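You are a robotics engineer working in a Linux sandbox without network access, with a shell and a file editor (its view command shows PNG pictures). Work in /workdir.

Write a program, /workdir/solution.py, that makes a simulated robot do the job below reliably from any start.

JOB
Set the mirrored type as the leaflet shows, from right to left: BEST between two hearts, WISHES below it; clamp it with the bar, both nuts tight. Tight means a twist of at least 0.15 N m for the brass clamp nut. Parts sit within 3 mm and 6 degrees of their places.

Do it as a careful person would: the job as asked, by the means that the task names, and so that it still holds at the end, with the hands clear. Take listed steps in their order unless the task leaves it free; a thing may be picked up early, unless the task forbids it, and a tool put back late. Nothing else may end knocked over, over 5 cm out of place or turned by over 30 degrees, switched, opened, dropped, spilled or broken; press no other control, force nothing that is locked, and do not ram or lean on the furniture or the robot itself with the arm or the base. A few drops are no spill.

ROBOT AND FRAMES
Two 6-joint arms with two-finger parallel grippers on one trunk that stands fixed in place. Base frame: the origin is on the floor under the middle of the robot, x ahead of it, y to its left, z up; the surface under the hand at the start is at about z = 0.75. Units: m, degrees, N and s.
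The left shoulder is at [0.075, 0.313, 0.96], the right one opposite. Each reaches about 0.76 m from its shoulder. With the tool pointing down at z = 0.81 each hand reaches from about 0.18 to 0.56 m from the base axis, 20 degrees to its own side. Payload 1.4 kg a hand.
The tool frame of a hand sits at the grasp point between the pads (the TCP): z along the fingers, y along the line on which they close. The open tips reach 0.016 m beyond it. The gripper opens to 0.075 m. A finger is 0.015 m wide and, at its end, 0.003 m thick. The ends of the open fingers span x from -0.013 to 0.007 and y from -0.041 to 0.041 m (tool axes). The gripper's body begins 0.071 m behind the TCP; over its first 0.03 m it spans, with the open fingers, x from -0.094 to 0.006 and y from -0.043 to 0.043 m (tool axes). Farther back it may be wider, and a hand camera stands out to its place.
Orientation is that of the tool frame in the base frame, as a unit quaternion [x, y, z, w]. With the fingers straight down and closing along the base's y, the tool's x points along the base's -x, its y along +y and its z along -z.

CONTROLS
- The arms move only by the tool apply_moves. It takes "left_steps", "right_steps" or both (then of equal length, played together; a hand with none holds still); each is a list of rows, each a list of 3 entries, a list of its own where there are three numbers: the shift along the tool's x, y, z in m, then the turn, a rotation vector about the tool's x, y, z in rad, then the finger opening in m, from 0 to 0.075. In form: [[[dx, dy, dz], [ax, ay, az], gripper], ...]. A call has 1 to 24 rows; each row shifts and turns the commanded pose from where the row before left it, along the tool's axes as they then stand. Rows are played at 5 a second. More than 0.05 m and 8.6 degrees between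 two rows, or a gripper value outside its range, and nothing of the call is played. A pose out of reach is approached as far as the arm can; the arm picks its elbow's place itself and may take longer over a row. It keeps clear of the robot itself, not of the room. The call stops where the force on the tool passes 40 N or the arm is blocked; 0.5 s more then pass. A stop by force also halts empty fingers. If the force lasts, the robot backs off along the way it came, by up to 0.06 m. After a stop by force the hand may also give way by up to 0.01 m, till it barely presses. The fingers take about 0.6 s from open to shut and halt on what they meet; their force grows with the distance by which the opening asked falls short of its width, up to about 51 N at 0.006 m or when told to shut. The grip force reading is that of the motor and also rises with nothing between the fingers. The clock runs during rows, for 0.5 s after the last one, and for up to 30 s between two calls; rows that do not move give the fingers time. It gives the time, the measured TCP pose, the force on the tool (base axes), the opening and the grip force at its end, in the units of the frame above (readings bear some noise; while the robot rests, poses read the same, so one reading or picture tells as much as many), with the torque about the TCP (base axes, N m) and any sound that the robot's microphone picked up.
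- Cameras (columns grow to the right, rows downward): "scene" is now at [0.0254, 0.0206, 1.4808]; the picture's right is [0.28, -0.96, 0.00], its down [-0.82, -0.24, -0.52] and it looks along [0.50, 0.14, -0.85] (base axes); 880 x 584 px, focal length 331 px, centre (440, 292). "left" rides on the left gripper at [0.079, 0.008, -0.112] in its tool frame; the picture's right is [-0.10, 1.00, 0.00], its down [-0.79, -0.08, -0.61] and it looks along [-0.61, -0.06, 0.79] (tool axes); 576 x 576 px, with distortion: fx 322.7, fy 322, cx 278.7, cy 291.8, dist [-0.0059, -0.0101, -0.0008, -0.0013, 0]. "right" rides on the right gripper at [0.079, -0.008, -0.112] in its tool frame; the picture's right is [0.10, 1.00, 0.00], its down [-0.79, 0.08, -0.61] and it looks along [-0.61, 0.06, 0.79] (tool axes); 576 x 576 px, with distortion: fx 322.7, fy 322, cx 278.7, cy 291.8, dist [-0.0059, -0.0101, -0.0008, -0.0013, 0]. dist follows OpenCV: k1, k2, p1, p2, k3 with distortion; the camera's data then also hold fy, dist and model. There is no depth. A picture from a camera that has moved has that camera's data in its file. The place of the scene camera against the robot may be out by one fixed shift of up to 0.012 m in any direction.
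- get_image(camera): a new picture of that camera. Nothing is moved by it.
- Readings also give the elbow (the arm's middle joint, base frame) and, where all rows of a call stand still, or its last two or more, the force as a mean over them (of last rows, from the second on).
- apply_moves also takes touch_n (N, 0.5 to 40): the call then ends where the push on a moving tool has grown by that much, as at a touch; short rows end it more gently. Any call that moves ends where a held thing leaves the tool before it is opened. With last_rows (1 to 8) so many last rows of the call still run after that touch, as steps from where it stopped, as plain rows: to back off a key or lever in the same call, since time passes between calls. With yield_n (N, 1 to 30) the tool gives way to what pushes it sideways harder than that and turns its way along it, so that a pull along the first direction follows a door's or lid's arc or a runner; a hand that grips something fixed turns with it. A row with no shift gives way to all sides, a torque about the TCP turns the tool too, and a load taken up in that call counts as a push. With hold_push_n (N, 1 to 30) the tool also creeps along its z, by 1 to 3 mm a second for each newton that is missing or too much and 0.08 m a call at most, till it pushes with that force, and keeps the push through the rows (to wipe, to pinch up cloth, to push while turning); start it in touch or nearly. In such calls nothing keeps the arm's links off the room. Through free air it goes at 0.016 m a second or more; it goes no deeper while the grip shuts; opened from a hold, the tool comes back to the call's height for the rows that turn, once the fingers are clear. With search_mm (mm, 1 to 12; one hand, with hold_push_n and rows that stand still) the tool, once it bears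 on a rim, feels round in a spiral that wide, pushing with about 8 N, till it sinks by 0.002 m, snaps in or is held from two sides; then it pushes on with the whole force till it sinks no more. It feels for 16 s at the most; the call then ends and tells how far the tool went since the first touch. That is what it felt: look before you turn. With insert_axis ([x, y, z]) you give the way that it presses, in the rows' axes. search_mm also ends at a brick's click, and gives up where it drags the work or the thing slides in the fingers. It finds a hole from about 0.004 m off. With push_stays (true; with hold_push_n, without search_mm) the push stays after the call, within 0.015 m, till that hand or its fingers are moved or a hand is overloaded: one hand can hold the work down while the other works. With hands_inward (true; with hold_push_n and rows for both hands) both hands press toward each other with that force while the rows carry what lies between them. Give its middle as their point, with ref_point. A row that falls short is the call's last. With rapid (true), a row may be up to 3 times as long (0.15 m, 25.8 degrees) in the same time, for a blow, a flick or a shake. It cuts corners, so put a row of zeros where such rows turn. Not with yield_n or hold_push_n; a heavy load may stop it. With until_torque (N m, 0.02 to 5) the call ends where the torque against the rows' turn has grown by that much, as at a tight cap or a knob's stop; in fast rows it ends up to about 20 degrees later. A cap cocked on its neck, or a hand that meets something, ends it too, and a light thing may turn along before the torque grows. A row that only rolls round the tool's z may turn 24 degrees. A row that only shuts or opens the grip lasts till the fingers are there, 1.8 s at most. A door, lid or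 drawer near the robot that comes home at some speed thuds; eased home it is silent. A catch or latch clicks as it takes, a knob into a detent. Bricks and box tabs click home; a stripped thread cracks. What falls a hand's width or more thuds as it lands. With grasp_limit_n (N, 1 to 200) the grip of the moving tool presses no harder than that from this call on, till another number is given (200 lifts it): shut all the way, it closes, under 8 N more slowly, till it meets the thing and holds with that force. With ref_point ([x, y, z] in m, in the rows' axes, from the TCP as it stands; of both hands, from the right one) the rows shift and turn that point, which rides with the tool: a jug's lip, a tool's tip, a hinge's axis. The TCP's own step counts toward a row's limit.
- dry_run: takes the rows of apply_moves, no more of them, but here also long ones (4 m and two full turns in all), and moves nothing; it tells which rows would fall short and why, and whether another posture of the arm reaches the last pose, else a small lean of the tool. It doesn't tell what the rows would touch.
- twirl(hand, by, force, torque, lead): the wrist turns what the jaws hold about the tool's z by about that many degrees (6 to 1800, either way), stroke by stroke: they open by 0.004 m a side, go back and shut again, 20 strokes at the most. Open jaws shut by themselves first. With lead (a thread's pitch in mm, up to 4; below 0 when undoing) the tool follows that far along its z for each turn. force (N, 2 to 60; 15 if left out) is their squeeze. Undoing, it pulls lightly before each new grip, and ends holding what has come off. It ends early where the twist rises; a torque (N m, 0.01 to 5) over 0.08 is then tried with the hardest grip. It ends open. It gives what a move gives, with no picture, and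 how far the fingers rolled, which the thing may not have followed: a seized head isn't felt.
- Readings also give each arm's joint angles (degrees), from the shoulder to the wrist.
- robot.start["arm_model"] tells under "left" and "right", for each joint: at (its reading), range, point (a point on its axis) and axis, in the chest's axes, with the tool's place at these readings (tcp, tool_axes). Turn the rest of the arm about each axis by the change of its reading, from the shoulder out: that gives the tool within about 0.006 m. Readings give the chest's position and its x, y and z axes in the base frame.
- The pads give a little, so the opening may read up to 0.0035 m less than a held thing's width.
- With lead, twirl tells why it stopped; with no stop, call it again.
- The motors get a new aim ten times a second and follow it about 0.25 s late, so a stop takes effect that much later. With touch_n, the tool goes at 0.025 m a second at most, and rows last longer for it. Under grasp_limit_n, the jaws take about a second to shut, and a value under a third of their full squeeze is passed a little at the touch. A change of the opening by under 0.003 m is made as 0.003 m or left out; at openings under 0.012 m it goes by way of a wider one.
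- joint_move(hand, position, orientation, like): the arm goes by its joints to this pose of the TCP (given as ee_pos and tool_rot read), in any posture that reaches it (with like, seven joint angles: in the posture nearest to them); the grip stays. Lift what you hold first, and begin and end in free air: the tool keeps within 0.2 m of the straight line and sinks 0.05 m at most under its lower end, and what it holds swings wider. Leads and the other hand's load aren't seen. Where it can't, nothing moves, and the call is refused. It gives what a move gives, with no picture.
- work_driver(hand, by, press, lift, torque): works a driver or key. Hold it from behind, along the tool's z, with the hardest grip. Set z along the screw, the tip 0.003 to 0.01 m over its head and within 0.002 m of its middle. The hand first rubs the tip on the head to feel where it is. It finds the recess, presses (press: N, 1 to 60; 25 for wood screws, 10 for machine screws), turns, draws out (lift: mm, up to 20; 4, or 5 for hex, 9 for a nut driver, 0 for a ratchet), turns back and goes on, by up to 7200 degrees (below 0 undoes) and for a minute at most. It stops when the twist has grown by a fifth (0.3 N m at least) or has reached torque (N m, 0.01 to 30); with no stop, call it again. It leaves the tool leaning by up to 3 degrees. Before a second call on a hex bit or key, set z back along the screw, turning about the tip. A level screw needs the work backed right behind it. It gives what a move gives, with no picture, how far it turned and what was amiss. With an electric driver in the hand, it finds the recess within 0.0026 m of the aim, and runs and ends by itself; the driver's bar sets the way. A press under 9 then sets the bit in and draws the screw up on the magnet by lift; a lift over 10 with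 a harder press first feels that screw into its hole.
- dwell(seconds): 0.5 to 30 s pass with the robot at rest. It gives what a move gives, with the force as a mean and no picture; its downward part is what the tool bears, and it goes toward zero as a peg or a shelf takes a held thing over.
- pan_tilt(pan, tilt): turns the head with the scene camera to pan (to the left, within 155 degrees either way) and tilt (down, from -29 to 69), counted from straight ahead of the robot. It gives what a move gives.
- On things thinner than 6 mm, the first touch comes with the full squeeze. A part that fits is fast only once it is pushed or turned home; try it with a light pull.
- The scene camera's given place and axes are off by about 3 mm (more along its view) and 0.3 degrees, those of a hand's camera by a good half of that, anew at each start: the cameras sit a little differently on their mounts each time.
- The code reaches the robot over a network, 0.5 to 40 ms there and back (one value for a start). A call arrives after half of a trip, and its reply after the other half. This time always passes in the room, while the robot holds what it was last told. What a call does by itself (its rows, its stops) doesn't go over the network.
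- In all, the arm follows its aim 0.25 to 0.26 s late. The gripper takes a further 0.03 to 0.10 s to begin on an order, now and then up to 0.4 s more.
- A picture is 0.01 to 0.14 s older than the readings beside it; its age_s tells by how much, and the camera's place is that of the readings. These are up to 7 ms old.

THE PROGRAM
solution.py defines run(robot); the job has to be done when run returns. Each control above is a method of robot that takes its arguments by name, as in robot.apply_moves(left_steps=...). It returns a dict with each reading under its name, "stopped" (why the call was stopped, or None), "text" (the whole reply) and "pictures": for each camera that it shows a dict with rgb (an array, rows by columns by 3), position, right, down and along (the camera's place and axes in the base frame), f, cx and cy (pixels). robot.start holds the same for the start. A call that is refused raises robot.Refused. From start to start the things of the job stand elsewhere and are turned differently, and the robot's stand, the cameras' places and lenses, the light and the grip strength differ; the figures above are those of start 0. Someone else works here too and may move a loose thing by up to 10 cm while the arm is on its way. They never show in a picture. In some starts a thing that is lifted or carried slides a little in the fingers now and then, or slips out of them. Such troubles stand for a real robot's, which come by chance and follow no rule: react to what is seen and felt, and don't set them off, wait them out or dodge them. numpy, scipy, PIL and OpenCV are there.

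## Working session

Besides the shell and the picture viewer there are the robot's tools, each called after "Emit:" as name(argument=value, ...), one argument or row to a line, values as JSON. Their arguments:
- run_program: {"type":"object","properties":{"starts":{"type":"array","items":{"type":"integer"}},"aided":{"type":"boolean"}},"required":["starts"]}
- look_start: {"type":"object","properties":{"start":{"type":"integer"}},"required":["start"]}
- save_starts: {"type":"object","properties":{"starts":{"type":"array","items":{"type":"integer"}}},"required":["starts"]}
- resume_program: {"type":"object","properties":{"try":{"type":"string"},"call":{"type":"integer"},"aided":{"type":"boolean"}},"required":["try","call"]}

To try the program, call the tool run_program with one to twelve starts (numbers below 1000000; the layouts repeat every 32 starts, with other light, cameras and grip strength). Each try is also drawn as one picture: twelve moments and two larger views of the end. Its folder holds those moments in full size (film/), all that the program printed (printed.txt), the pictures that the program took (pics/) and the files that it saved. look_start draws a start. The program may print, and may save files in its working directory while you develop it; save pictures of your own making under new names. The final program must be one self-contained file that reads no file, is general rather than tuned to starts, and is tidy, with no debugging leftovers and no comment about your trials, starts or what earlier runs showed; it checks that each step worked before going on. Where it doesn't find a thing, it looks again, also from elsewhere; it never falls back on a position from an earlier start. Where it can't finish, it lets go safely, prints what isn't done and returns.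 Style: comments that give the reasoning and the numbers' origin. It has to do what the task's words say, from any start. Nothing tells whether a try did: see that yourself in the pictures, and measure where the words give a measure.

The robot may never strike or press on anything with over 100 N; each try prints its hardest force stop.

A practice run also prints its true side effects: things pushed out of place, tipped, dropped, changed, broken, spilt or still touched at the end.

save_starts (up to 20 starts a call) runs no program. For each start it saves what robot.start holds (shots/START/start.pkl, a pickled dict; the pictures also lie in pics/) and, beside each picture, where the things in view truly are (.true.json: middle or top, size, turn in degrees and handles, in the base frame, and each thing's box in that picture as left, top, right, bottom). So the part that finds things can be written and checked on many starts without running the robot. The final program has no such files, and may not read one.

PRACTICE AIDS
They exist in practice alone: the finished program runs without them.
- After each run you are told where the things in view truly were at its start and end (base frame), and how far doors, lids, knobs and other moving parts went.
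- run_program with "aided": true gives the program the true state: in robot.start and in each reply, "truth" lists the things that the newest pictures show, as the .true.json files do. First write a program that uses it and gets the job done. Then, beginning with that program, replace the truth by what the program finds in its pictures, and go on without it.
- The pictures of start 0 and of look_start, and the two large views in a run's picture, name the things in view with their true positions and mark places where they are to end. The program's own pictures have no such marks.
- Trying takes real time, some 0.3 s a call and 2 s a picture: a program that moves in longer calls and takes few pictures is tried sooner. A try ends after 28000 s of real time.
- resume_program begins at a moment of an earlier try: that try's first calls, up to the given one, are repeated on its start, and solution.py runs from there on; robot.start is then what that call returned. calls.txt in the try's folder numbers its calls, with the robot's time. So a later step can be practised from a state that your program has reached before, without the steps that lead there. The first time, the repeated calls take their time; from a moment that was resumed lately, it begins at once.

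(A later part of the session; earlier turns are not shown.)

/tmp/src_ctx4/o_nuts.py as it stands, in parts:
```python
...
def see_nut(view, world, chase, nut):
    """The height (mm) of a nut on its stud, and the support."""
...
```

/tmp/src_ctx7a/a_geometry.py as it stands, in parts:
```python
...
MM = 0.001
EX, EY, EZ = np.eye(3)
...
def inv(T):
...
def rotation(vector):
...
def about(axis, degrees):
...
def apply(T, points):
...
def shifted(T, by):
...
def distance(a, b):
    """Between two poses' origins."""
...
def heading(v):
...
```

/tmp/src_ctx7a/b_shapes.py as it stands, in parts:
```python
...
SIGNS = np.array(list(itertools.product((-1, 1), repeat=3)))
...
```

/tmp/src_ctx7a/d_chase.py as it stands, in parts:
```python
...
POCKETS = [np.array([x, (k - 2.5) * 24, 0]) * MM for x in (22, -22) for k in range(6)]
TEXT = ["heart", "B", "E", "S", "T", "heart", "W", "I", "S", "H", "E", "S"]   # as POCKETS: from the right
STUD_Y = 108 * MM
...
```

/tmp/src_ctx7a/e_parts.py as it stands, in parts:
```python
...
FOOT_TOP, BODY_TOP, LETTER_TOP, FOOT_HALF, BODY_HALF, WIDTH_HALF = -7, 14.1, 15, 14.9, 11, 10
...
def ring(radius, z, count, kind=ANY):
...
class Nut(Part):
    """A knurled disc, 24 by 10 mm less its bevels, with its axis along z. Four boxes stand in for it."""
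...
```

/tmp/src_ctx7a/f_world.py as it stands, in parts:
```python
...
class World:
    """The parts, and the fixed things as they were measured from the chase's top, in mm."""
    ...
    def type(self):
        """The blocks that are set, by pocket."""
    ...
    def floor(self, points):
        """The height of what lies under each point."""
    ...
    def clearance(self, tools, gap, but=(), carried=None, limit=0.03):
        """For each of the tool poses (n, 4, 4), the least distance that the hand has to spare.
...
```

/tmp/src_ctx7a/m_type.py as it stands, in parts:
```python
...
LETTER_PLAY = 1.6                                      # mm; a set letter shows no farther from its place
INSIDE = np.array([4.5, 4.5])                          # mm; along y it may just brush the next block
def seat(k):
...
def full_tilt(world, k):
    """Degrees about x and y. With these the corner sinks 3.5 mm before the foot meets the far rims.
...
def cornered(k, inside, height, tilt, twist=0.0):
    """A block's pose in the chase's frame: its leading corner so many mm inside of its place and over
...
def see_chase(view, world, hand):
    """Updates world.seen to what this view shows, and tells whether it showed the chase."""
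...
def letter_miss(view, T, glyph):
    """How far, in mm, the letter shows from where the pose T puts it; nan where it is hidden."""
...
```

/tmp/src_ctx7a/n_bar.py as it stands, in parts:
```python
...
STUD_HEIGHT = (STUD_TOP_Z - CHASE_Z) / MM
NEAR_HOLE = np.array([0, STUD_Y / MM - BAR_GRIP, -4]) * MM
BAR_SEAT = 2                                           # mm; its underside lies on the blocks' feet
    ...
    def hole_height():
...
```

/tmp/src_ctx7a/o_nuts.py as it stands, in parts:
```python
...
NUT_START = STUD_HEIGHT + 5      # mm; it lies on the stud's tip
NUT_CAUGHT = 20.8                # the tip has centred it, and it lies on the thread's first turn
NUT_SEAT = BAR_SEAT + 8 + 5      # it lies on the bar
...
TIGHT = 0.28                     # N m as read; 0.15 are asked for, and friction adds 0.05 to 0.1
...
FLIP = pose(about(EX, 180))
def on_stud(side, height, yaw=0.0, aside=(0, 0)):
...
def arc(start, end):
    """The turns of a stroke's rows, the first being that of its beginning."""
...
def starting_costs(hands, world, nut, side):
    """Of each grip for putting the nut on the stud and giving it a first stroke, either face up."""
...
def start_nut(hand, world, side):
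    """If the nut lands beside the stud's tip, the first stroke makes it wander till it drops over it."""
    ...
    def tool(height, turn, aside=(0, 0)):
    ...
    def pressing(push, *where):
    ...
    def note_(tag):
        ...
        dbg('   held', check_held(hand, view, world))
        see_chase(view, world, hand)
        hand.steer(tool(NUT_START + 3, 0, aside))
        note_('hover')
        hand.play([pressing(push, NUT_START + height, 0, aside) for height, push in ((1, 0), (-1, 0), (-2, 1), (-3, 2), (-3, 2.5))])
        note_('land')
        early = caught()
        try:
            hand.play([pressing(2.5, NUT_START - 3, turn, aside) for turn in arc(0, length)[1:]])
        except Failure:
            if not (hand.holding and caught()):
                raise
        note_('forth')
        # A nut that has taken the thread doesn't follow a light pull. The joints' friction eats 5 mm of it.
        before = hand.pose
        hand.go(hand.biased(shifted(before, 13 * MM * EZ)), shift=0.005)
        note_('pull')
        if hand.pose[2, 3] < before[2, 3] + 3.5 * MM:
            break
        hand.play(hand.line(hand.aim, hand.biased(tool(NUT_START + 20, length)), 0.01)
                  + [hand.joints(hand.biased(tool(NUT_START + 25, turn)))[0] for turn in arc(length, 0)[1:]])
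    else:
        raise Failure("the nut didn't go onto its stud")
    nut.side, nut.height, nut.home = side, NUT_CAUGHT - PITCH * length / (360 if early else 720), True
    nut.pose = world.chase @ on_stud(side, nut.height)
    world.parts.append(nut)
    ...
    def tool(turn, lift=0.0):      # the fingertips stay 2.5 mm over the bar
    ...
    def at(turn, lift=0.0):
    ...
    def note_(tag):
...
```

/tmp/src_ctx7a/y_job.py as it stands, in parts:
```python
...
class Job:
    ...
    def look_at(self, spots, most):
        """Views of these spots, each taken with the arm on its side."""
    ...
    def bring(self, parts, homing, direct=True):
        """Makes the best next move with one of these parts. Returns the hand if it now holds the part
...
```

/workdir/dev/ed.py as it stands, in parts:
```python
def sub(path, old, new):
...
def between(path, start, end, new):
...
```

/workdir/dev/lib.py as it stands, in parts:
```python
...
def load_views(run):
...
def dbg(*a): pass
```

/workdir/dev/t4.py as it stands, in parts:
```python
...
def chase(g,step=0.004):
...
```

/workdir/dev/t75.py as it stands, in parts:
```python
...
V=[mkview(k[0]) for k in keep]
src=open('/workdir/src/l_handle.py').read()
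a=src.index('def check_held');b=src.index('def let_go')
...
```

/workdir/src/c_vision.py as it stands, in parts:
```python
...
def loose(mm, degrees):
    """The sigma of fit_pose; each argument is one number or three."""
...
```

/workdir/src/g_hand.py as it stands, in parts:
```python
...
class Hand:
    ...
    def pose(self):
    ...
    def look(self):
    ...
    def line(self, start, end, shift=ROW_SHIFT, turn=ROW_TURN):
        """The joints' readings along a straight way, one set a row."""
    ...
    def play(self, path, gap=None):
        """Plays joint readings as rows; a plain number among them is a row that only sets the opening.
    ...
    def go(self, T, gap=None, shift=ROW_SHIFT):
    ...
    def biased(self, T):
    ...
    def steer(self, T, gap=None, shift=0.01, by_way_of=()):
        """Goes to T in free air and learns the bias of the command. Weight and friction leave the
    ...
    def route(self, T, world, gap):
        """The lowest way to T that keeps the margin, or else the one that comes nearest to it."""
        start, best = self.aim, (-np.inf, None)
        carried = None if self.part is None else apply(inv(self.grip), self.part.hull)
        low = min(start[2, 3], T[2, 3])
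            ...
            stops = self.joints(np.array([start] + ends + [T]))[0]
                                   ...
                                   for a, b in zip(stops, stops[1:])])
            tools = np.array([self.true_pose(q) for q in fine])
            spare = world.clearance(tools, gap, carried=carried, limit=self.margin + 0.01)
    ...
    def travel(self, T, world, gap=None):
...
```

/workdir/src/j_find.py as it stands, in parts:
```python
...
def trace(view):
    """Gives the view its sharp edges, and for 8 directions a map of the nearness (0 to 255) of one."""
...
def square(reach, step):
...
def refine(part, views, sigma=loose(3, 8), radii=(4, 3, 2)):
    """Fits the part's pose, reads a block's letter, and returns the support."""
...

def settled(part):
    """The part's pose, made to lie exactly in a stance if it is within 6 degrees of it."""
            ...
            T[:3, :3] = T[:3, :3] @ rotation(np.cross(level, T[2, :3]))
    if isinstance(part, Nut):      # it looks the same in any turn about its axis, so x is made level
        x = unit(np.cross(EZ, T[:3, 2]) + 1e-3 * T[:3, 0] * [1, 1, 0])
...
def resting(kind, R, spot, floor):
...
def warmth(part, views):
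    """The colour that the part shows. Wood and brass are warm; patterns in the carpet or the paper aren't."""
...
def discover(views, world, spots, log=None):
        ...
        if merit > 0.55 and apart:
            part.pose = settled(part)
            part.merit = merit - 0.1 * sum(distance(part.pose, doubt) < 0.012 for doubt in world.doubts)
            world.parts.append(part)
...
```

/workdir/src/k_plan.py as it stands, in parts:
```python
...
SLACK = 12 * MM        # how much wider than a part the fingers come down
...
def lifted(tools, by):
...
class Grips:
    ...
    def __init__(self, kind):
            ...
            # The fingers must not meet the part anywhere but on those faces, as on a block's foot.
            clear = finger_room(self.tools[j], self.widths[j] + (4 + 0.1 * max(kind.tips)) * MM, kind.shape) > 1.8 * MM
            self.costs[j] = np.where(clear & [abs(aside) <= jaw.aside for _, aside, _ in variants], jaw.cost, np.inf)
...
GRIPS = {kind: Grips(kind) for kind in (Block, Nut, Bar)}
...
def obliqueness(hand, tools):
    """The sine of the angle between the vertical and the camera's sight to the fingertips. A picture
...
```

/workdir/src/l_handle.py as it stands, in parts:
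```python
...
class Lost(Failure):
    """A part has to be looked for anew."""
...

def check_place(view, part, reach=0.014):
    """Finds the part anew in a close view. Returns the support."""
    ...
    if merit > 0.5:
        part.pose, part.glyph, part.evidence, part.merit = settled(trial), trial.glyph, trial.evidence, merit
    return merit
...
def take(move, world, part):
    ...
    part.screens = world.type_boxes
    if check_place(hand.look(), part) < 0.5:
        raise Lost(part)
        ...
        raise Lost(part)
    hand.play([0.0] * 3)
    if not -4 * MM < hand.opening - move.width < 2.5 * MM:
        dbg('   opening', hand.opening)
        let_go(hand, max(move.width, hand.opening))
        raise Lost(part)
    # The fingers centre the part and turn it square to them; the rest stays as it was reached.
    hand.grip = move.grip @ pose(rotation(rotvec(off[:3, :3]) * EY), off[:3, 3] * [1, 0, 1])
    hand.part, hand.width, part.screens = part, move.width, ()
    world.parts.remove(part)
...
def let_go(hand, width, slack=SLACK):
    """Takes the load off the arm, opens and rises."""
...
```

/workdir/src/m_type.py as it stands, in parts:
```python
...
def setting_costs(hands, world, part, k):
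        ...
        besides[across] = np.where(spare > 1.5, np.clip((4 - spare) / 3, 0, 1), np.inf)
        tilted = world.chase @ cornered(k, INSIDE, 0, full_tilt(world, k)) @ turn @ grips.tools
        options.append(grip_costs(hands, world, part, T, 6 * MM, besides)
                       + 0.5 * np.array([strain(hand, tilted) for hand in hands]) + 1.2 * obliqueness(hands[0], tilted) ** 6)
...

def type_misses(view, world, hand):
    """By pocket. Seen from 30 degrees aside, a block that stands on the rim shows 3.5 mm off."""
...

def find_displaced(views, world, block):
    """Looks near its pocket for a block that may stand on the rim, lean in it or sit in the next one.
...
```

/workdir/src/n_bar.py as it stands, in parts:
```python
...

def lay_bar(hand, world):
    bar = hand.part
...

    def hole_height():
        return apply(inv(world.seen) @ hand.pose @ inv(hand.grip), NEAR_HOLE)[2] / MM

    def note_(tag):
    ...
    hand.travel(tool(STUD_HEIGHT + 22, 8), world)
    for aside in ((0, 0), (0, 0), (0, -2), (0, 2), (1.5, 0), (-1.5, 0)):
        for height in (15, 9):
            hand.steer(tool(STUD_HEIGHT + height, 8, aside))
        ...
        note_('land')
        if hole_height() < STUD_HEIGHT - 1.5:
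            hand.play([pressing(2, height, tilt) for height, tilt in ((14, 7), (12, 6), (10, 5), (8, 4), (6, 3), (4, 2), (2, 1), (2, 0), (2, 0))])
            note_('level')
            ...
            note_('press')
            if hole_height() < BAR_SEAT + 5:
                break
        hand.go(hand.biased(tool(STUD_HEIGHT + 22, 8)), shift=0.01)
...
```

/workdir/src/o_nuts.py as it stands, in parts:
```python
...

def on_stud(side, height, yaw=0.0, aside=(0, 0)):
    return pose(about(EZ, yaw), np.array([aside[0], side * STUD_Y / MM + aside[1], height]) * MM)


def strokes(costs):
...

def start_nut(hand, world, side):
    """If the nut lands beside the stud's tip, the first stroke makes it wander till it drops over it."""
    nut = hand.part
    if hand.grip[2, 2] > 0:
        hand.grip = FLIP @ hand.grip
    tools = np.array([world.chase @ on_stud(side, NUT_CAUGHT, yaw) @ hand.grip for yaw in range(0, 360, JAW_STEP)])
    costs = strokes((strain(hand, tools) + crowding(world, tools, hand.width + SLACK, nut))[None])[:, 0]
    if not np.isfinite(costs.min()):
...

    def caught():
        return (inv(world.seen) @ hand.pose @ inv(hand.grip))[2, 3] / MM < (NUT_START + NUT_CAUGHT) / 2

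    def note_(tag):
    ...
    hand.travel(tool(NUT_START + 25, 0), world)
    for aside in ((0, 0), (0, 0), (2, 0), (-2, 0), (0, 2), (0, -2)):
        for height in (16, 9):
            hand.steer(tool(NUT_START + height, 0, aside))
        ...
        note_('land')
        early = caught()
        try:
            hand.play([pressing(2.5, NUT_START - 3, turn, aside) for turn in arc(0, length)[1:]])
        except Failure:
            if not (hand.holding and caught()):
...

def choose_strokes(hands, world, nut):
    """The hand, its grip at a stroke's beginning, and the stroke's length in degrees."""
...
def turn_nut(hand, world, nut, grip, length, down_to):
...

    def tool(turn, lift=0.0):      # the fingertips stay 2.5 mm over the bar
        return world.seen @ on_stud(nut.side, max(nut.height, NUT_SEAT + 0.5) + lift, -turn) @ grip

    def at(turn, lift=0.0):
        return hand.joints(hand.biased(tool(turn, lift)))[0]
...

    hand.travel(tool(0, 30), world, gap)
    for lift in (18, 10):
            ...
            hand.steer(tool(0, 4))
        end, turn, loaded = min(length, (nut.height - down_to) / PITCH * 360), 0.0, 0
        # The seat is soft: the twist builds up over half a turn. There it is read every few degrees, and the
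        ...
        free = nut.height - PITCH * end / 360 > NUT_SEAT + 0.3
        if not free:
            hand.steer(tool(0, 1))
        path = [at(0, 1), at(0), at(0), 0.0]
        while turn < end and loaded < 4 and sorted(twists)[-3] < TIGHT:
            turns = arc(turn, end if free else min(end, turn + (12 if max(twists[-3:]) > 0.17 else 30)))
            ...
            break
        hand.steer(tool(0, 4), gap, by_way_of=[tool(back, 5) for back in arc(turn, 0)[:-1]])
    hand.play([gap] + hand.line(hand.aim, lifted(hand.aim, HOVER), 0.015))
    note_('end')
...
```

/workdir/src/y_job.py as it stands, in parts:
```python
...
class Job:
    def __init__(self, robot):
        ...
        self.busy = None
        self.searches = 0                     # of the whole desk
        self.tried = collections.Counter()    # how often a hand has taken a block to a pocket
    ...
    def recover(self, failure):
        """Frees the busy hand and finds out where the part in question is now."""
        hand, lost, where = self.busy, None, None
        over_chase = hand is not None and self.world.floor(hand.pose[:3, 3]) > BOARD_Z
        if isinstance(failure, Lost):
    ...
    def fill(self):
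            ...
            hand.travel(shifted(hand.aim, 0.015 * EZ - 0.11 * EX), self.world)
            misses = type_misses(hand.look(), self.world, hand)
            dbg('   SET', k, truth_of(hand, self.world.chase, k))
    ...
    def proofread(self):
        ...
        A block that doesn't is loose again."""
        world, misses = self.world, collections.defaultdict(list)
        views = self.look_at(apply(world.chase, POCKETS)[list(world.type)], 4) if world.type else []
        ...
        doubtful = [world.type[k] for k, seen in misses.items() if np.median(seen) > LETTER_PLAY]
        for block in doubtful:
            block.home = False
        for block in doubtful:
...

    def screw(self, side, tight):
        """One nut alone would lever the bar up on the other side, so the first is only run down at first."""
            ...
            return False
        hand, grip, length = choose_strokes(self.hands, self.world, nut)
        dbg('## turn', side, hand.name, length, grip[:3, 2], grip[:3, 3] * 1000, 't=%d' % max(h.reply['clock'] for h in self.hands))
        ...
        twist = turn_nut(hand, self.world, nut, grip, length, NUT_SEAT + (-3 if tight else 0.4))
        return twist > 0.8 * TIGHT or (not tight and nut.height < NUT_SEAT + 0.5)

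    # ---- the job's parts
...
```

```bash
cd /workdir && sed -n '/## bar/,$p' runs/028_start8/dev.txt | awk '/## turn/{f=1} f{print} /FAIL/{if(f)exit}' | cut -c1-170 | head -30; echo; sed -n '/## bar/,$p' runs/028_start12/dev.txt | awk '/## turn/{f=1} f{print}' | grep -v "chase\|hover\|held" | cut -c1-130 | head -90
```

```text
## turn -1 right 150 [ 0.    0.17 -0.98] [ 0.   -2.43 13.79] t=833
   chase [-2.22 -0.98  0.32] 0.78 354 1
   stroke 0 20.18 149.2 [-1.32  2.53 20.08] dq6 0.52 M 0.07 59.3 0.0227  None
   stroke 1 19.76 148.8 [-2.1   3.94 21.78] dq6 0.58 M 0.05 58.4 0.0225  None
   stroke 2 19.34 149.1 [-1.73  4.35 20.99] dq6 0.31 M 0.07 58.9 0.0225  None
   stroke 3 18.92 148.4 [-1.92  3.3  20.4 ] dq6 0.83 M 0.03 59.0 0.0225  None
   stroke 4 18.51 148.9 [-2.32  3.67 18.89] dq6 0.38 M 0.03 59.1 0.0225  None
   chase [-2.06 -0.87  1.16] 0.79 267 1
   FAIL: the nut isn't where it should be

## turn -1 right 150 [-0.04  0.17 -0.98] [ 0.63 -2.35 13.79] t=879
   stroke 0 20.18 149.1 [-2.48  1.01 20.3 ] dq6 0.27 M 0.08 59.1 0.0224  None
   stroke 1 19.76 149.1 [-2.02  0.67 19.35] dq6 0.24 M 0.09 59.4 0.0224  None
   stroke 2 19.34 149.0 [-2.33  2.   21.03] dq6 0.44 M 0.07 59.0 0.0221  None
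   stroke 3 18.92 149.2 [-1.72  0.49 19.76] dq6 0.19 M 0.05 58.7 0.0221  None
   stroke 4 18.51 148.9 [-1.4   0.19 20.98] dq6 0.62 M 0.06 59.5 0.0221  None
   stroke 5 18.09 148.8 [-1.2   0.68 20.79] dq6 0.25 M 0.11 58.9 0.0221  None
   stroke 6 17.67 149.3 [-1.55 -0.08 21.34] dq6 0.03 M 0.05 58.6 0.0221  None
   stroke 7 17.26 149.0 [-1.53 -0.42 21.37] dq6 0.43 M 0.04 58.8 0.0221  None
   stroke 8 16.84 149.3 [-1.82  0.59 20.07] dq6 0.31 M 0.07 58.4 0.0221  None
   stroke 9 16.42 149.2 [-1.33 -0.31 19.97] dq6 0.29 M 0.03 59.5 0.0221  None
   stroke 10 16.01 149.1 [ 0.14 -1.15 18.54] dq6 0.36 M 0.08 59.0 0.0221  None
   stroke 11 15.59 149.0 [-0.48 -0.7  19.61] dq6 0.43 M 0.07 59.1 0.0221  None
   stroke 12 15.40 67.9 [-1.85 -0.67 16.51] dq6 0.62 M 0.04 59.5 0.0224  None
   end 68.2 [-2.4  -0.56 56.36] dq6 0.28 M 0.07 0.1 0.0384 [([-2, 1, 6], 0, -90.0), ([-1, -107, 15], 0, 26.0)] None
CHECKPOINT screw-1False t=1022.9
## nut right cost 3.10 at [ -19. -198.   -8.] up [ 0. -0.  1.] z [ 0.  0. -1.] w 24.0 ('stop', array([-150.,    0.]), array([0., 0
   reached [-0.55 -0.49  0.49]
   took 0.78 [-0.81  0.24 -1.26] 0.1 0.0221
   put nut 0.72 [ 0.59 -1.49 -0.09] 15.0
## nut left cost 2.16 at [-149.   -1.  -16.] up [0. 0. 1.] z [ 0.  0. -1.] w 24.0 home t=1041
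   reached [-1.65  0.58 -1.23]
   took 0.74 [1.77 0.46 0.56] 0.2 0.0227
   first stroke 120 150 0.3000021532788212
   land [ 0.14  0.18 19.59] [ 0. -0.  1.] 120.2 0.0227 [0.08, 0.0, 0.03] [([-1, -107, 15], 0, 26.0), ([-1, 109, 21], 0, 31.0)] Non
   forth [-0.34 -1.63 19.51] [0.01 0.01 1.  ] -30.1 0.0227 [0.16, 0.35, 0.07] [([-1, -107, 15], 0, 26.0), ([-1, 109, 20], 0, -119.
   pull [-1.38 -0.44 20.25] [0.02 0.   1.  ] -30.2 0.0227 [-0.17, -0.38, -0.01] [([-1, -107, 15], 0, 26.0), ([-1, 109, 20], 0, -11
## turn 1 left 150 [ 0.  0. -1.] [ 0.  0. 14.] t=1071
   stroke 0 19.97 149.4 [ 1.31  0.05 20.24] dq6 0.17 M 0.04 58.8 0.0227  None
   stroke 1 19.55 149.5 [ 0.88  0.23 18.26] dq6 -0.01 M 0.06 59.0 0.0227  None
   stroke 2 19.13 149.4 [ 1.24  0.09 19.86] dq6 -0.05 M 0.1 58.9 0.0227  None
   stroke 3 18.72 149.3 [ 0.6  -1.14 20.7 ] dq6 0.28 M 0.07 58.9 0.0227  None
   stroke 4 18.30 149.2 [ 0.83  0.42 19.79] dq6 0.13 M 0.07 58.8 0.0227  None
   stroke 5 17.88 149.6 [-1.46 -1.75 21.22] dq6 0.28 M 0.05 59.0 0.0224  None
   stroke 6 17.47 149.3 [-0.87 -0.97 17.86] dq6 0.62 M 0.09 58.8 0.0224  None
   stroke 7 17.05 149.4 [-0.69 -1.   18.77] dq6 0.50 M 0.03 58.9 0.0224  None
   stroke 8 16.63 149.1 [-0.32  0.09 17.59] dq6 0.23 M 0.09 58.9 0.0221  None
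   stroke 9 16.22 149.3 [-1.   -1.49 19.27] dq6 0.09 M 0.04 59.2 0.0221  None
   stroke 10 15.80 149.5 [-1.2  -1.39 17.79] dq6 0.29 M 0.07 59.3 0.0221  None
   stroke 11 15.38 149.6 [-0.48 -0.74 18.9 ] dq6 0.15 M 0.07 59.3 0.0221  None
   stroke 12 15.30 29.0 [ 1.64 -0.15 17.79] dq6 0.68 M 0.04 59.0 0.0221  None
   stroke 12 15.22 59.0 [ 1.8  -0.96 17.91] dq6 0.61 M 0.06 59.0 0.0221  None
   stroke 12 15.13 89.0 [ 0.93 -1.66 17.98] dq6 0.66 M 0.05 58.8 0.0221  None
   stroke 12 15.05 119.4 [-0.47 -2.72 17.77] dq6 0.38 M 0.05 58.6 0.0221  None
   stroke 12 14.97 149.3 [-1.13 -1.18 16.97] dq6 0.46 M 0.05 59.1 0.0221  None
   stroke 13 14.88 28.9 [ 0.1  -0.21 15.39] dq6 0.78 M 0.06 59.2 0.0221  None
   stroke 13 14.80 58.5 [ 0.19 -0.45 14.94] dq6 0.93 M 0.05 58.8 0.0221  None
   stroke 13 14.72 88.9 [ 0.55 -0.26 15.3 ] dq6 0.58 M 0.12 59.0 0.0221  None
   stroke 13 14.63 119.2 [-1.03 -1.87 14.69] dq6 0.46 M 0.1 59.3 0.0221  None
   stroke 13 14.55 148.8 [-0.92 -0.68 14.98] dq6 0.65 M 0.13 59.0 0.0221  None
   stroke 14 14.47 28.3 [ 0.07 -0.96 17.66] dq6 1.51 M 0.16 59.2 0.0221  None
   stroke 14 14.38 57.0 [ 0.4  -1.75 18.32] dq6 2.55 M 0.3 59.0 0.0221  None
   stroke 14 14.35 68.4 [ 0.33 -1.61 18.39] dq6 3.10 M 0.48 59.3 0.0221  None
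   stroke 14 14.32 79.9 [ 0.17 -2.18 18.04] dq6 3.51 M 0.48 58.8 0.0221  None
   end 83.4 [-0.05  0.48 57.06] dq6 0.22 M 0.01 0.1 0.0381 [([-2, 1, 6], 0, -90.0), ([-1, 109, 14], 0, -122.0)] None
CHECKPOINT screw1True t=1245.3
## turn -1 right 150 [-0.04  0.17 -0.98] [ 0.63 -2.35 13.79] t=1245
   stroke 0 15.32 28.4 [-1.54 -0.21 15.26] dq6 1.07 M 0.16 59.0 0.0224  None
   stroke 0 15.23 57.9 [-1.59 -0.33 15.26] dq6 1.56 M 0.19 59.7 0.0221  None
   stroke 0 15.20 70.0 [-1.54 -0.51 15.01] dq6 1.56 M 0.27 59.1 0.0221  None
   stroke 0 15.17 81.9 [-1.72  0.31 15.68] dq6 1.59 M 0.23 59.3 0.0221  None
   stroke 0 15.13 93.8 [-1.76  0.39 15.16] dq6 1.74 M 0.25 59.3 0.0221  None
   stroke 1 15.10 9.7 [-2.05 -0.53 14.24] dq6 1.95 M 0.29 59.1 0.0224  None
   stroke 1 15.07 21.5 [-1.98 -1.18 14.47] dq6 2.13 M 0.22 59.0 0.0224  None
   stroke 1 15.03 33.4 [-2.07 -1.38 14.77] dq6 2.22 M 0.26 59.0 0.0221  None
   stroke 1 15.00 45.5 [-2.55 -1.41 14.72] dq6 2.14 M 0.33 58.7 0.0221  None
   stroke 2 14.97 9.5 [-1.35 -1.04 17.46] dq6 2.29 M 0.25 59.3 0.0227  None
   stroke 2 14.93 21.4 [-1.96 -0.37 17.39] dq6 2.18 M 0.31 58.5 0.0227  None
   end 23.1 [-0.94 -0.6  54.88] dq6 0.66 M 0.03 0.1 0.0378 [([-2, 1, 6], 0, -90.0), ([-1, -107, 15], 0, -126.0)] None
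CHECKPOINT screw-1True t=1279.4
>> The type is set and clamped, and both nuts are tight.
```

```bash
cd /workdir/dev && cat > t76.py <<'E'
from lib import *
out=[]
for s in (2,5,8,10,11,12,13,14,24):
    run='028_start%d'%s;R=load_views(run);C=pickle.load(open(f'/workdir/runs/{run}/C.pkl','rb'))['C']
    for i,r in enumerate(R):
        if r['tag'].startswith('set') and R[i-1]['tag']!=r['tag']:
            k=int(r['tag'][3:]);n=0
            while R[i+n]['tag']==r['tag']: n+=1
            W=World(C)
            for kind,T,g in r['parts'][:-1]:
                p=globals()[kind](T);p.glyph=g;W.parts.append(p)
                d=[np.linalg.norm(T[:3,3]-(C@seat(j))[:3,3]) for j in range(12)]
                if min(d)<.003: p.home=True;p.pocket=int(np.argmin(d))
            tilt=full_tilt(W,k)
            T=np.array([C@cornered(k,ins,h,tilt)@r['grip'] for ins,h in ((INSIDE,-5),((0,0),-3.5))]+[C@seat(k)@r['grip']])
            sp=W.clearance(T,22*MM)*1000
            out.append((n,s,k,r['hand'][0],sp,(C@seat(k)@r['grip'])[:3,2],(inv(r['grip'])[:3,3]*1000)))
out.sort(key=lambda o:o[4][:2].min())
for o in out[:22]: print(*o)
print('---')
for o in out[22:]:
    if o[0]>2: print(*o)
print(len(out))
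E
python3 t76.py
```

```text
7 10 1 l [-11.74 -10.24   2.08] [ 0.   -0.5  -0.87] [ 1.37 -0.71 13.83]
7 10 1 l [-9.42 -7.92  4.93] [ 0.   -0.5  -0.87] [ 0.81 -0.88 16.8 ]
2 13 5 l [-6.88 -5.61  2.9 ] [ 0.   -0.34 -0.94] [-1.05  0.56 16.52]
2 12 5 l [-6.54 -5.29  2.03] [ 0.   -0.34 -0.94] [-0.47  0.64 13.34]
4 8 5 l [-5.91 -6.3   0.54] [ 0.   -0.34 -0.94] [-3.96  0.26 13.5 ]
2 2 5 l [-6.1 -4.6  1.2] [ 0.   -0.34 -0.94] [-3.73  0.88 14.77]
7 10 9 l [-5.57 -4.07  3.26] [ 0.   -0.5  -0.87] [-0.39 -0.8  14.75]
2 5 5 l [-5.52 -4.25  2.18] [ 0.   -0.34 -0.94] [-2.41  1.19 14.02]
2 5 11 l [-4.45 -1.58  1.2 ] [ 0.   -0.35 -0.94] [ 0.12  1.36 12.81]
2 2 11 l [-4.34 -2.14  0.91] [ 0.   -0.34 -0.94] [ 0.42  0.96 15.55]
7 24 9 l [-3.74 -2.24  2.95] [ 0.   -0.5  -0.87] [-2.13 -0.32 14.65]
2 10 2 l [-2.48 -1.95  3.46] [ 0.   -0.34 -0.94] [-2.1  -0.97 16.89]
2 24 11 l [-1.95  0.38  2.3 ] [ 0.   -0.34 -0.94] [-2.08 -0.31 13.47]
2 24 5 l [ 1.25 -0.64  2.84] [ 0.   -0.17 -0.98] [-0.69 -0.37 12.84]
2 10 5 l [ 1.97 -0.12  4.34] [ 0.   -0.17 -0.98] [ 0.02 -0.97 14.5 ]
2 2 4 l [0.3  0.67 2.01] [ 0.   -0.34 -0.94] [-0.14  1.04 12.55]
2 10 3 l [0.92 0.77 3.02] [ 0.   -0.34 -0.94] [-1.24 -0.9  13.27]
2 24 10 l [0.82 5.88 1.72] [ 0.   -0.34 -0.94] [-2.75 -0.31 13.6 ]
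2 10 11 l [0.91 5.6  2.08] [ 0.   -0.17 -0.98] [-1.75 -1.14 11.89]
2 10 4 l [1.48 6.52 2.98] [ 0.   -0.17 -0.99] [-1.49 -0.77 12.93]
2 24 6 l [1.87 3.37 0.75] [ 0. -0. -1.] [ 0.14 -0.22 10.3 ]
2 14 4 r [ 2.03  6.97 -0.5 ] [-0.    0.64 -0.77] [ 5.38 -0.05 12.97]
---
4 2 2 l [3.55 5.05 1.87] [ 0.   -0.34 -0.94] [-2.09  0.86 15.43]
112
```

```bash
cd /workdir/dev && cat ed.py && cp -r ../src /tmp/src_ctx8a && cat > /tmp/e1.py <<'E'
import sys;sys.path.insert(0,'/workdir/dev')
from ed import *
# 1 clearance of the tilted pose
sub('m_type','''        tilted = world.chase @ cornered(k, INSIDE, 0, full_tilt(world, k)) @ turn @ grips.tools
''','''        # Tilted and sunk into the pocket, a hand that leans may come down on the chase.
        tilted, open_to = world.chase @ cornered(k, INSIDE, -5, full_tilt(world, k)) @ turn @ grips.tools, np.isfinite(besides)
        besides[open_to] += 0.3 * np.maximum(0, -world.clearance(tilted[open_to], 2 * BODY_HALF * MM, [part], limit=0.007) / MM)
''')
# 2 foot
sub('k_plan','self.widths[j] + (4 + 0.1 * max(kind.tips)) * MM, kind.shape) > 1.8 * MM','self.widths[j] + (6 + 0.1 * max(kind.tips)) * MM, kind.shape) > 2.8 * MM')
sub('l_handle','''    hand.play([0.0] * 3)
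    if not -4 * MM''','''    hand.play([0.0] * 3)
    if isinstance(part, Block) and move.width + 2.5 * MM < hand.opening < 2 * FOOT_HALF * MM:
        # They have caught its foot. The joints' friction eats about half of this rise.
        hand.play([move.width + SLACK] * 2 + hand.line(hand.aim, lifted(hand.aim, 7 * MM), 0.003))
        off = inv(T) @ hand.pose
        dbg('   foot; again', off[:3, 3] * 1000)
        hand.play([0.0] * 3)
    if not -4 * MM''')
# 3 settled
between('j_find','def settled(part):','    if isinstance(part, Nut):      # it looks','''def plain_floor(world, point):
    """The floor's height, or None where a part could lean on a step."""
    floors = world.floor(point + square(0.012, 0.012) @ [EX, EY])
    return None if np.ptp(floors) else floors[0]


def settled(part, world):
    """The part's pose, made to lie exactly in a stance that it is near. A nut's tilt may show 15
    degrees off, so it counts only beside a step."""
    T = part.pose.copy()
    within = 20 if isinstance(part, Nut) and plain_floor(world, T[:3, 3]) else 8
    for (stance, _), mirror in itertools.product(part.stances, SIGNS):
        level = stance[2] * (mirror if isinstance(part, Nut) else [*mirror[:2], 1])
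        if T[2, :3] @ level > np.cos(np.radians(within)):
            T[:3, :3] = T[:3, :3] @ rotation(np.cross(level, T[2, :3]))
''')
sub('j_find','''            part.pose = settled(part)
''','''            part.pose = settled(part, world)
            lying = resting(part, part.pose[:3, :3], part.pose[:3, 3], plain_floor(world, part.pose[:3, 3]) or 0.0)
            part.pose = lying if distance(lying, part.pose) < 4.5 * MM else part.pose
''')
sub('l_handle','def check_place(view, part, reach=0.014):','def check_place(view, world, part, reach=0.014):')
sub('l_handle','settled(trial), trial','settled(trial, world), trial')
import re
p='/workdir/src/l_handle.py';s=open(p).read();s=s.replace('check_place(hand.look(), part)','check_place(hand.look(), world, part)');open(p,'w').write(s)
E
python3 /tmp/e1.py && grep -n "settled\|check_place" ../src/*.py && python3 - <<'E'
exec(open('/workdir/dev/lib.py').read())
for k,g in GRIPS.items(): print(k.__name__,np.isfinite(g.costs).sum((1,2)))
g=GRIPS[Block]
print([ (k*10,[d for d in range(3) if np.isfinite(g.costs[0,k,d*5])]) for k in range(0,10)])
E
```

```text
def sub(path, old, new):
    path='/workdir/src/'+path+('' if path.endswith('.py') else '.py')
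    s=open(path).read()
    assert s.count(old)==1, (path, s.count(old), old)
    open(path,'w').write(s.replace(old,new))
def between(path, start, end, new):
    path='/workdir/src/'+path+('' if path.endswith('.py') else '.py')
    s=open(path).read();a=s.index(start);b=len(s) if end is None else s.index(end,a)
    open(path,'w').write(s[:a]+new+s[b:])
../src/j_find.py:136:def settled(part, world):
../src/j_find.py:249:            part.pose = settled(part, world)
../src/l_handle.py:18:def check_place(view, world, part, reach=0.014):
../src/l_handle.py:35:        part.pose, part.glyph, part.evidence, part.merit = settled(trial, world), trial.glyph, trial.evidence, merit
../src/l_handle.py:48:    if check_place(hand.look(), world, part) < 0.5:
../src/l_handle.py:148:    if check_place(hand.look(), world, part) < 0.5:
Block [181 324 324 324 181 324 324 324]
Nut [324 324 324 324 324 324 324 324 324 324 324 324 324 324 324 324 324 324 324 324 324 324 324 324]
Bar [792 792]
[(0, [0, 1, 2]), (10, [0, 1, 2]), (20, [1, 2]), (30, [1, 2]), (40, [1, 2]), (50, [1, 2]), (60, [1, 2]), (70, [2]), (80, []), (90, [])]
```

```bash
cd /workdir/dev && cat > /tmp/e2.py <<'E'
import sys;sys.path.insert(0,'/workdir/dev')
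from ed import *
sub('n_bar','''def lay_bar(hand, world):''','''def next_aim(missed, spread):
    """Where to come down next, in mm beside a stud, after missing it at these places: the likeliest
    spot, if the aim is only good to that spread along x and y."""
    places = square(7, 0.5)

    def finds(at):
        return np.exp(-((places - at) ** 2).sum(-1) / 1.7 ** 2)

    chance = np.exp(-0.5 * ((places / spread) ** 2).sum(1)) * np.prod([1 - 0.85 * finds(at) for at in missed], 0)
    return places[np.argmax(finds(places[:, None]) @ chance)]


def lay_bar(hand, world):''')
sub('n_bar','''    def hole_height():
        return apply(inv(world.seen) @ hand.pose @ inv(hand.grip), NEAR_HOLE)[2] / MM
''','''    def hole():
        return apply(inv(world.seen) @ hand.pose @ inv(hand.grip), NEAR_HOLE) / MM - [0, side * STUD_Y / MM, 0]
''')
sub('n_bar','''    for aside in ((0, 0), (0, 0), (0, -2), (0, 2), (1.5, 0), (-1.5, 0)):
''','''    missed = []
    for _ in range(12):
        aside = next_aim(missed, (1.6, 1.8))
''')
sub('n_bar','''        if hole_height() < STUD_HEIGHT - 1.5:
''','''        missed.append(hole()[:2])
        if hole()[2] < STUD_HEIGHT - 1.5:
''')
sub('n_bar','''            if hole_height() < BAR_SEAT + 5:
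''','''            if hole()[2] < STUD_HEIGHT / 2 + 2:      # what is left, it falls once it is let go
''')

between('o_nuts','def start_nut(hand, world, side):','    tools = np.array','''def start_nut(hand, world, side):
    """Puts the nut over the stud and gives it a first stroke."""
    nut = hand.part
    if hand.grip[2, 2] > 0:
        hand.grip = FLIP @ hand.grip
    hand.grip = pose(about(EZ, -heading(hand.grip[:3, 0]))) @ hand.grip      # the nut's x now points to the camera
''')
sub('o_nuts','''def on_stud(side, height, yaw=0.0, aside=(0, 0)):
    return pose(about(EZ, yaw), np.array([aside[0], side * STUD_Y / MM + aside[1], height]) * MM)
''','''def on_stud(side, height, yaw=0.0, aside=(0, 0)):
    """A nut's pose in the chase's frame; aside is in mm and turns with it."""
    return pose(about(EZ, yaw), [0, side * STUD_Y, height * MM]) @ pose(pos=np.array([*aside, 0]) * MM)
''')
sub('o_nuts','''    def caught():
        return (inv(world.seen) @ hand.pose @ inv(hand.grip))[2, 3] / MM < (NUT_START + NUT_CAUGHT) / 2
''','''    def place():
        return (inv(world.seen @ on_stud(side, 0, first)) @ hand.pose @ inv(hand.grip))[:3, 3] / MM

    def caught():
        return place()[2] < (NUT_START + NUT_CAUGHT) / 2
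''')
sub('o_nuts','''    for aside in ((0, 0), (0, 0), (2, 0), (-2, 0), (0, 2), (0, -2)):
''','''    missed, slant = [], obliqueness(hand, tool(NUT_START, 0))
    allowance = np.array([-3.0 * slant, 0])      # a held nut shows some 3 mm farther off than it is
    for _ in range(10):
        aside = allowance + next_aim(missed, (1.2 + 1.5 * slant, 1.2))
''')
sub('o_nuts','''        early = caught()
''','''        early = caught()
        missed.append(place()[:2] - allowance)
        dbg('   aim', aside, missed[-1])
''')
between('o_nuts','    def tool(turn, lift=0.0):','    def at(turn','''    def tool(turn, lift=0.0):      # the fingertips stay 2.5 mm over the bar, however high the nut still is
        return world.seen @ on_stud(nut.side, NUT_SEAT + 0.5 + lift, -turn) @ grip

''')
between('o_nuts','    hand.travel(tool(0, 30), world, gap)','        end, turn, loaded','''    hand.travel(tool(0, 36), world, gap)
    hand.steer(tool(0, 22))
    see_chase(hand.look(), world, hand)
    for lift in (12, 2):
        hand.steer(tool(0, lift))
    for stroke in itertools.count():
''')
sub('o_nuts','''        if not free:
            hand.steer(tool(0, 1))
        path = [at(0, 1), at(0), at(0), 0.0]
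''','''        path = [at(0, 1), at(0), at(0), 0.0]
''')
sub('o_nuts','''        hand.steer(tool(0, 4), gap, by_way_of=[tool(back, 5) for back in arc(turn, 0)[:-1]])
''','''        # The joints' friction eats 5 mm of the way up, and as much of the way down.
        hand.steer(tool(0, 2), gap, by_way_of=[tool(back, 9) for back in arc(turn, 0)])
        if stroke % 5 == 4:
            see_chase(hand.look(), world, hand)
''')
sub('o_nuts','''def choose_strokes(hands, world, nut):''','''def see_nut(views, world, side):
    """The nut that these views show on the stud, if any. It is home if it sits square on the thread."""
    for view in views:
        trace(view)
    nuts = [Nut(world.seen @ on_stud(side, height)) for height in (NUT_SEAT, NUT_SEAT + 3, NUT_CAUGHT, NUT_START)]
    for nut in nuts:
        nut.screens = world.type_boxes
        nut.merit = refine(nut, views, loose(2, 3)) * (warmth(nut, views) > Nut.warmth)
    nut = max(nuts, key=lambda nut: nut.merit)
    nut.side, nut.height = side, (inv(world.seen) @ nut.pose)[2, 3] / MM
    nut.home = nut.height < NUT_CAUGHT + 2.5 and nut.pose[2, 2] > np.cos(np.radians(10))
    dbg('   see nut', ['%.2f' % n.merit for n in nuts], '%.1f' % nut.height, nut.pose[2, :3], nut.home)
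    return nut if nut.merit > 0.5 else None


def choose_strokes(hands, world, nut):''')

between('y_job','    def screw(self, side, tight):','        hand, grip, length = choose','''    def nut_on(self, side):
        """The nut on this stud, if any. A nut that has left the fingers may well sit on its thread."""
        stud = self.world.chase @ on_stud(side, NUT_CAUGHT)
        near = [part for part in self.world.parts if isinstance(part, Nut) and distance(part.pose, stud) < 0.03]
        known = next((nut for nut in near if nut.home), None)
        if known is not None or not self.unsure:
            return known
        views = self.look_at(apply(stud, ring(15, 1, 6)[:, :3]), 3)
        nut = see_nut(self.aligned(views), self.world, side)
        if nut is not None:
            self.world.parts = [part for part in self.world.parts if part not in near] + [nut]
        return nut

    def screw(self, side, tight):
        """One nut alone would lever the bar up on the other side, so the first is only run down at first."""
        nut = self.nut_on(side)
        self.unsure = False
        if nut is None or not nut.home:
            hand = self.bring([nut] if nut else self.loose(Nut), lambda part: starting_costs(self.hands, self.world, part, side))
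            if hand is not None:
                hand.tag = 'nut'
                start_nut(hand, self.world, side)
            return False
''')
sub('y_job','''        return twist > 0.8 * TIGHT or (not tight and nut.height < NUT_SEAT + 0.5)
''','''        if twist > 0.8 * TIGHT or (not tight and nut.height < NUT_SEAT + 0.5):
            return True
        raise Lost(nut, "doesn't get tight")
''')
E
python3 /tmp/e2.py; cat ../src/i_survey.py; grep -n "def heading" -A3 ../src/*.py
```

```text
# ---------------------------------------------------------------- looking over the desk

def desk_grid(chase, xs, ys, step=0.03):
    """Points at a block's half height over this stretch of the chase's frame."""
    return apply(chase, [[x, y, 0.0] for x in np.arange(xs[0], xs[1] + 1e-6, step) for y in np.arange(ys[0], ys[1] + 1e-6, step)])


def look_over(hand, world, spots, times=3, most=12):
    """Takes pictures till each spot has shown so many times, each time from another side."""
    targets = spots[np.unique(np.floor(spots[:, :2] / 0.06), axis=0, return_index=True)[1]]
    turns = [tool_down(*t) for t in itertools.product(range(-150, 151, 30), (-15, 0, 15, 30), (-20, 0, 20))]
    options = np.array([hand.viewpoint(np.zeros(3), R, away, 17) for R in turns for away in (0.22, 0.27)])
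    options = np.concatenate([options + pose(np.zeros((3, 3)), target) * [[1], [1], [1], [0]] for target in targets])
    options = options[hand.room(options) > 8]
    options = options[np.random.default_rng(len(world.parts)).permutation(len(options))[:1200]]
    options = options[world.clearance(options, hand.gap, limit=0.04) > 0.025]
    if not len(options):
        return []
    cameras = options @ hand.camera_in_tool
    sights = spots - cameras[:, None, :3, 3]
    ranges = np.linalg.norm(sights, axis=2)
    free = cv2.erode(hand.blank.free, np.ones((41, 41), np.uint8), borderValue=0)
    px = np.clip(np.rint(hand.blank.pixels(sights @ cameras[:, :3, :3])).astype(int), 0, np.array(free.shape[::-1]) - 1)
    sights /= ranges[..., None]
    # Beyond 0.35 m a letter's stroke is under 4 pixels wide; in a flat view things hide each other.
    worth = free[px[..., 1], px[..., 0]] * (ranges < 0.35) * (sights[..., 2] < -0.6) * np.minimum(1, 0.28 / ranges)
    need, chosen = np.full(len(spots), float(times)), []
    while len(chosen) < most:
        gain = worth @ np.where(need > 0.3, need, 0) ** 1.5
        best = gain.argmax()
        if gain[best] < 0.5 + 0.04 * len(spots):
            break
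        chosen.append(options[best])
        need -= worth[best]
        worth = worth * np.where(worth[best] > 0, np.minimum(1, np.linalg.norm(sights - sights[best], axis=2) / 0.35), 1)
    views = []
    while chosen:
        nearest = np.abs(hand.joints(np.array(chosen))[0] - hand.q).max(1).argmin()
        hand.travel(chosen.pop(nearest), world)
        views.append(hand.look())
    return views
../src/a_geometry.py:67:def heading(v):
../src/a_geometry.py-68-    return float(np.degrees(np.arctan2(v[1], v[0])))
../src/a_geometry.py-69-
../src/a_geometry.py-70-
```

```bash
cd /workdir/dev && cat > /tmp/e3.py <<'E'
import sys;sys.path.insert(0,'/workdir/dev')
from ed import *
between('m_type','def type_misses(view, world, hand):','def find_displaced','''def aligned(views, world, hand):
    """The views that show the chase, with their cameras put so that all show it at one place."""
    kept = [(view, inv(world.seen) @ view.camera) for view in views if see_chase(view, world, hand)]
    for view, camera in kept:
        view.camera = world.seen @ camera
    return [view for view, _ in kept]


def type_misses(views, world):
    """By pocket. Seen from 30 degrees aside, a block that stands on the rim shows 3.5 mm off."""
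    misses = {k: [letter_miss(view, world.seen @ seat(k), TEXT[k]) for view in views] for k in world.type}
    misses = {k: np.nanmedian(seen) for k, seen in misses.items() if np.isfinite(seen).any()}
    dbg('   misses', ' '.join('%d:%.1f' % m for m in misses.items()))
    return misses


''')
sub('y_job','misses = type_misses(hand.look(), self.world, hand)','misses = type_misses(aligned([hand.look()], self.world, hand), self.world)')
between('y_job','        world, misses = self.world, collections','        for block in doubtful:\n            block.home = False','''        world = self.world
        views = aligned(self.look_at(apply(world.chase, POCKETS)[list(world.type)], 4), world, self.busy) if world.type else []
        doubtful = [world.type[k] for k, miss in type_misses(views, world).items() if miss > LETTER_PLAY]
''')
sub('y_job','see_nut(self.aligned(views), self.world, side)','see_nut(aligned(views, self.world, self.busy), self.world, side)')
sub('y_job','''        self.searches = 0 ''','''        self.unsure = False                   # whether something has gone wrong since the studs were seen
        self.searches = 0 ''')
sub('y_job','''        hand, lost, where = self.busy, None, None
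''','''        hand, lost, where, self.unsure = self.busy, None, None, True
''')
sub('o_nuts','''    nut.side, nut.height = side, (inv(world.seen) @ nut.pose)[2, 3] / MM
    nut.home = nut.height < NUT_CAUGHT + 2.5 and''','''    # The height shows to 1 mm. Taken too great, it would have the nut run into its seat unawares.
    nut.side, nut.height = side, (inv(world.seen) @ nut.pose)[2, 3] / MM - 1
    nut.home = nut.height < NUT_CAUGHT + 1.5 and''')
between('o_nuts','''        try:
            hand.play([pressing(2.5''','''        note_('pull')''','''        try:
            hand.play([pressing(2.5, NUT_START - 3, turn, aside) for turn in arc(0, length)[1:]])
            note_('forth')
            # A nut that has taken the thread doesn't follow a light pull. The joints' friction eats 5 mm of it.
            before = hand.pose
            hand.go(hand.biased(shifted(before, 13 * MM * EZ)), shift=0.005)
        except Failure:
            let_go(hand, hand.width)      # it may be on its thread by now, and must not be pulled at
            raise
''')
sub('o_nuts','''    def caught():
        return place()[2] < (NUT_START + NUT_CAUGHT) / 2

''','')
sub('o_nuts','early = caught()','early = place()[2] < (NUT_START + NUT_CAUGHT) / 2')
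E
python3 /tmp/e3.py; sed -n '/^def start_nut/,/^def turn_nut/p' ../src/o_nuts.py
```

```text
def start_nut(hand, world, side):
    """Puts the nut over the stud and gives it a first stroke."""
    nut = hand.part
    if hand.grip[2, 2] > 0:
        hand.grip = FLIP @ hand.grip
    hand.grip = pose(about(EZ, -heading(hand.grip[:3, 0]))) @ hand.grip      # the nut's x now points to the camera
    tools = np.array([world.chase @ on_stud(side, NUT_CAUGHT, yaw) @ hand.grip for yaw in range(0, 360, JAW_STEP)])
    costs = strokes((strain(hand, tools) + crowding(world, tools, hand.width + SLACK, nut))[None])[:, 0]
    if not np.isfinite(costs.min()):
        raise Failure("there is no room to put the nut on")
    steps, first = np.unravel_index(costs.argmin(), costs.shape)
    first, length = first * JAW_STEP, (steps + 1) * JAW_STEP
    dbg('   first stroke', first, length, costs.min())

    def tool(height, turn, aside=(0, 0)):
        return world.seen @ on_stud(side, height, first - turn, aside) @ hand.grip

    def pressing(push, *where):
        return hand.bearing(tool(*where), apply(world.seen, [0, side * STUD_Y, STUD_HEIGHT * MM]), -push * EZ)

    def place():
        return (inv(world.seen @ on_stud(side, 0, first)) @ hand.pose @ inv(hand.grip))[:3, 3] / MM

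    def note_(tag):
        rel = inv(world.seen) @ hand.pose @ inv(hand.grip)
        dbg('   ' + tag, (rel[:3, 3] - [0, side * STUD_Y, 0]) * 1000, rel[:3, 2], '%.1f' % heading(rel[:3, 0]), hand.opening, hand.reply[hand.name + '_ft_torque'], truth(hand, 'nut'), hand.reply.get('sound'))

    hand.travel(tool(NUT_START + 25, 0), world)
    missed, slant = [], obliqueness(hand, tool(NUT_START, 0))
    allowance = np.array([-3.0 * slant, 0])      # a held nut shows some 3 mm farther off than it is
    for _ in range(10):
        aside = allowance + next_aim(missed, (1.2 + 1.5 * slant, 1.2))
        for height in (16, 9):
            hand.steer(tool(NUT_START + height, 0, aside))
        view = hand.look()
        dbg('   held', check_held(hand, view, world))
        see_chase(view, world, hand)
        hand.steer(tool(NUT_START + 3, 0, aside))
        note_('hover')
        hand.play([pressing(push, NUT_START + height, 0, aside) for height, push in ((1, 0), (-1, 0), (-2, 1), (-3, 2), (-3, 2.5))])
        note_('land')
        early = place()[2] < (NUT_START + NUT_CAUGHT) / 2
        missed.append(place()[:2] - allowance)
        dbg('   aim', aside, missed[-1])
        try:
            hand.play([pressing(2.5, NUT_START - 3, turn, aside) for turn in arc(0, length)[1:]])
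            note_('forth')
            # A nut that has taken the thread doesn't follow a light pull. The joints' friction eats 5 mm of it.
            before = hand.pose
            hand.go(hand.biased(shifted(before, 13 * MM * EZ)), shift=0.005)
        except Failure:
            let_go(hand, hand.width)      # it may be on its thread by now, and must not be pulled at
            raise
        note_('pull')
        if hand.pose[2, 3] < before[2, 3] + 3.5 * MM:
            break
        hand.play(hand.line(hand.aim, hand.biased(tool(NUT_START + 20, length)), 0.01)
                  + [hand.joints(hand.biased(tool(NUT_START + 25, turn)))[0] for turn in arc(length, 0)[1:]])
    else:
        raise Failure("the nut didn't go onto its stud")
    nut.side, nut.height, nut.home = side, NUT_CAUGHT - PITCH * length / (360 if early else 720), True
    nut.pose = world.chase @ on_stud(side, nut.height)
    world.parts.append(nut)
    let_go(hand, hand.width)


def see_nut(views, world, side):
    """The nut that these views show on the stud, if any. It is home if it sits square on the thread."""
    for view in views:
        trace(view)
    nuts = [Nut(world.seen @ on_stud(side, height)) for height in (NUT_SEAT, NUT_SEAT + 3, NUT_CAUGHT, NUT_START)]
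    for nut in nuts:
        nut.screens = world.type_boxes
        nut.merit = refine(nut, views, loose(2, 3)) * (warmth(nut, views) > Nut.warmth)
    nut = max(nuts, key=lambda nut: nut.merit)
    # The height shows to 1 mm. Taken too great, it would have the nut run into its seat unawares.
    nut.side, nut.height = side, (inv(world.seen) @ nut.pose)[2, 3] / MM - 1
    nut.home = nut.height < NUT_CAUGHT + 1.5 and nut.pose[2, 2] > np.cos(np.radians(10))
    dbg('   see nut', ['%.2f' % n.merit for n in nuts], '%.1f' % nut.height, nut.pose[2, :3], nut.home)
    return nut if nut.merit > 0.5 else None


def choose_strokes(hands, world, nut):
    """The hand, its grip at a stroke's beginning, and the stroke's length in degrees."""
    costs = strokes(grip_costs(hands, world, nut, world.chase @ on_stud(nut.side, NUT_CAUGHT)))
    if not np.isfinite(costs.min()):
        raise Failure("there is no room to turn the nut")
    steps, h, j, k, v = np.unravel_index(costs.argmin(), costs.shape)
    return hands[h], GRIPS[Nut].tools[j, k, v], (steps + 1) * JAW_STEP


def turn_nut(hand, world, nut, grip, length, down_to):
```

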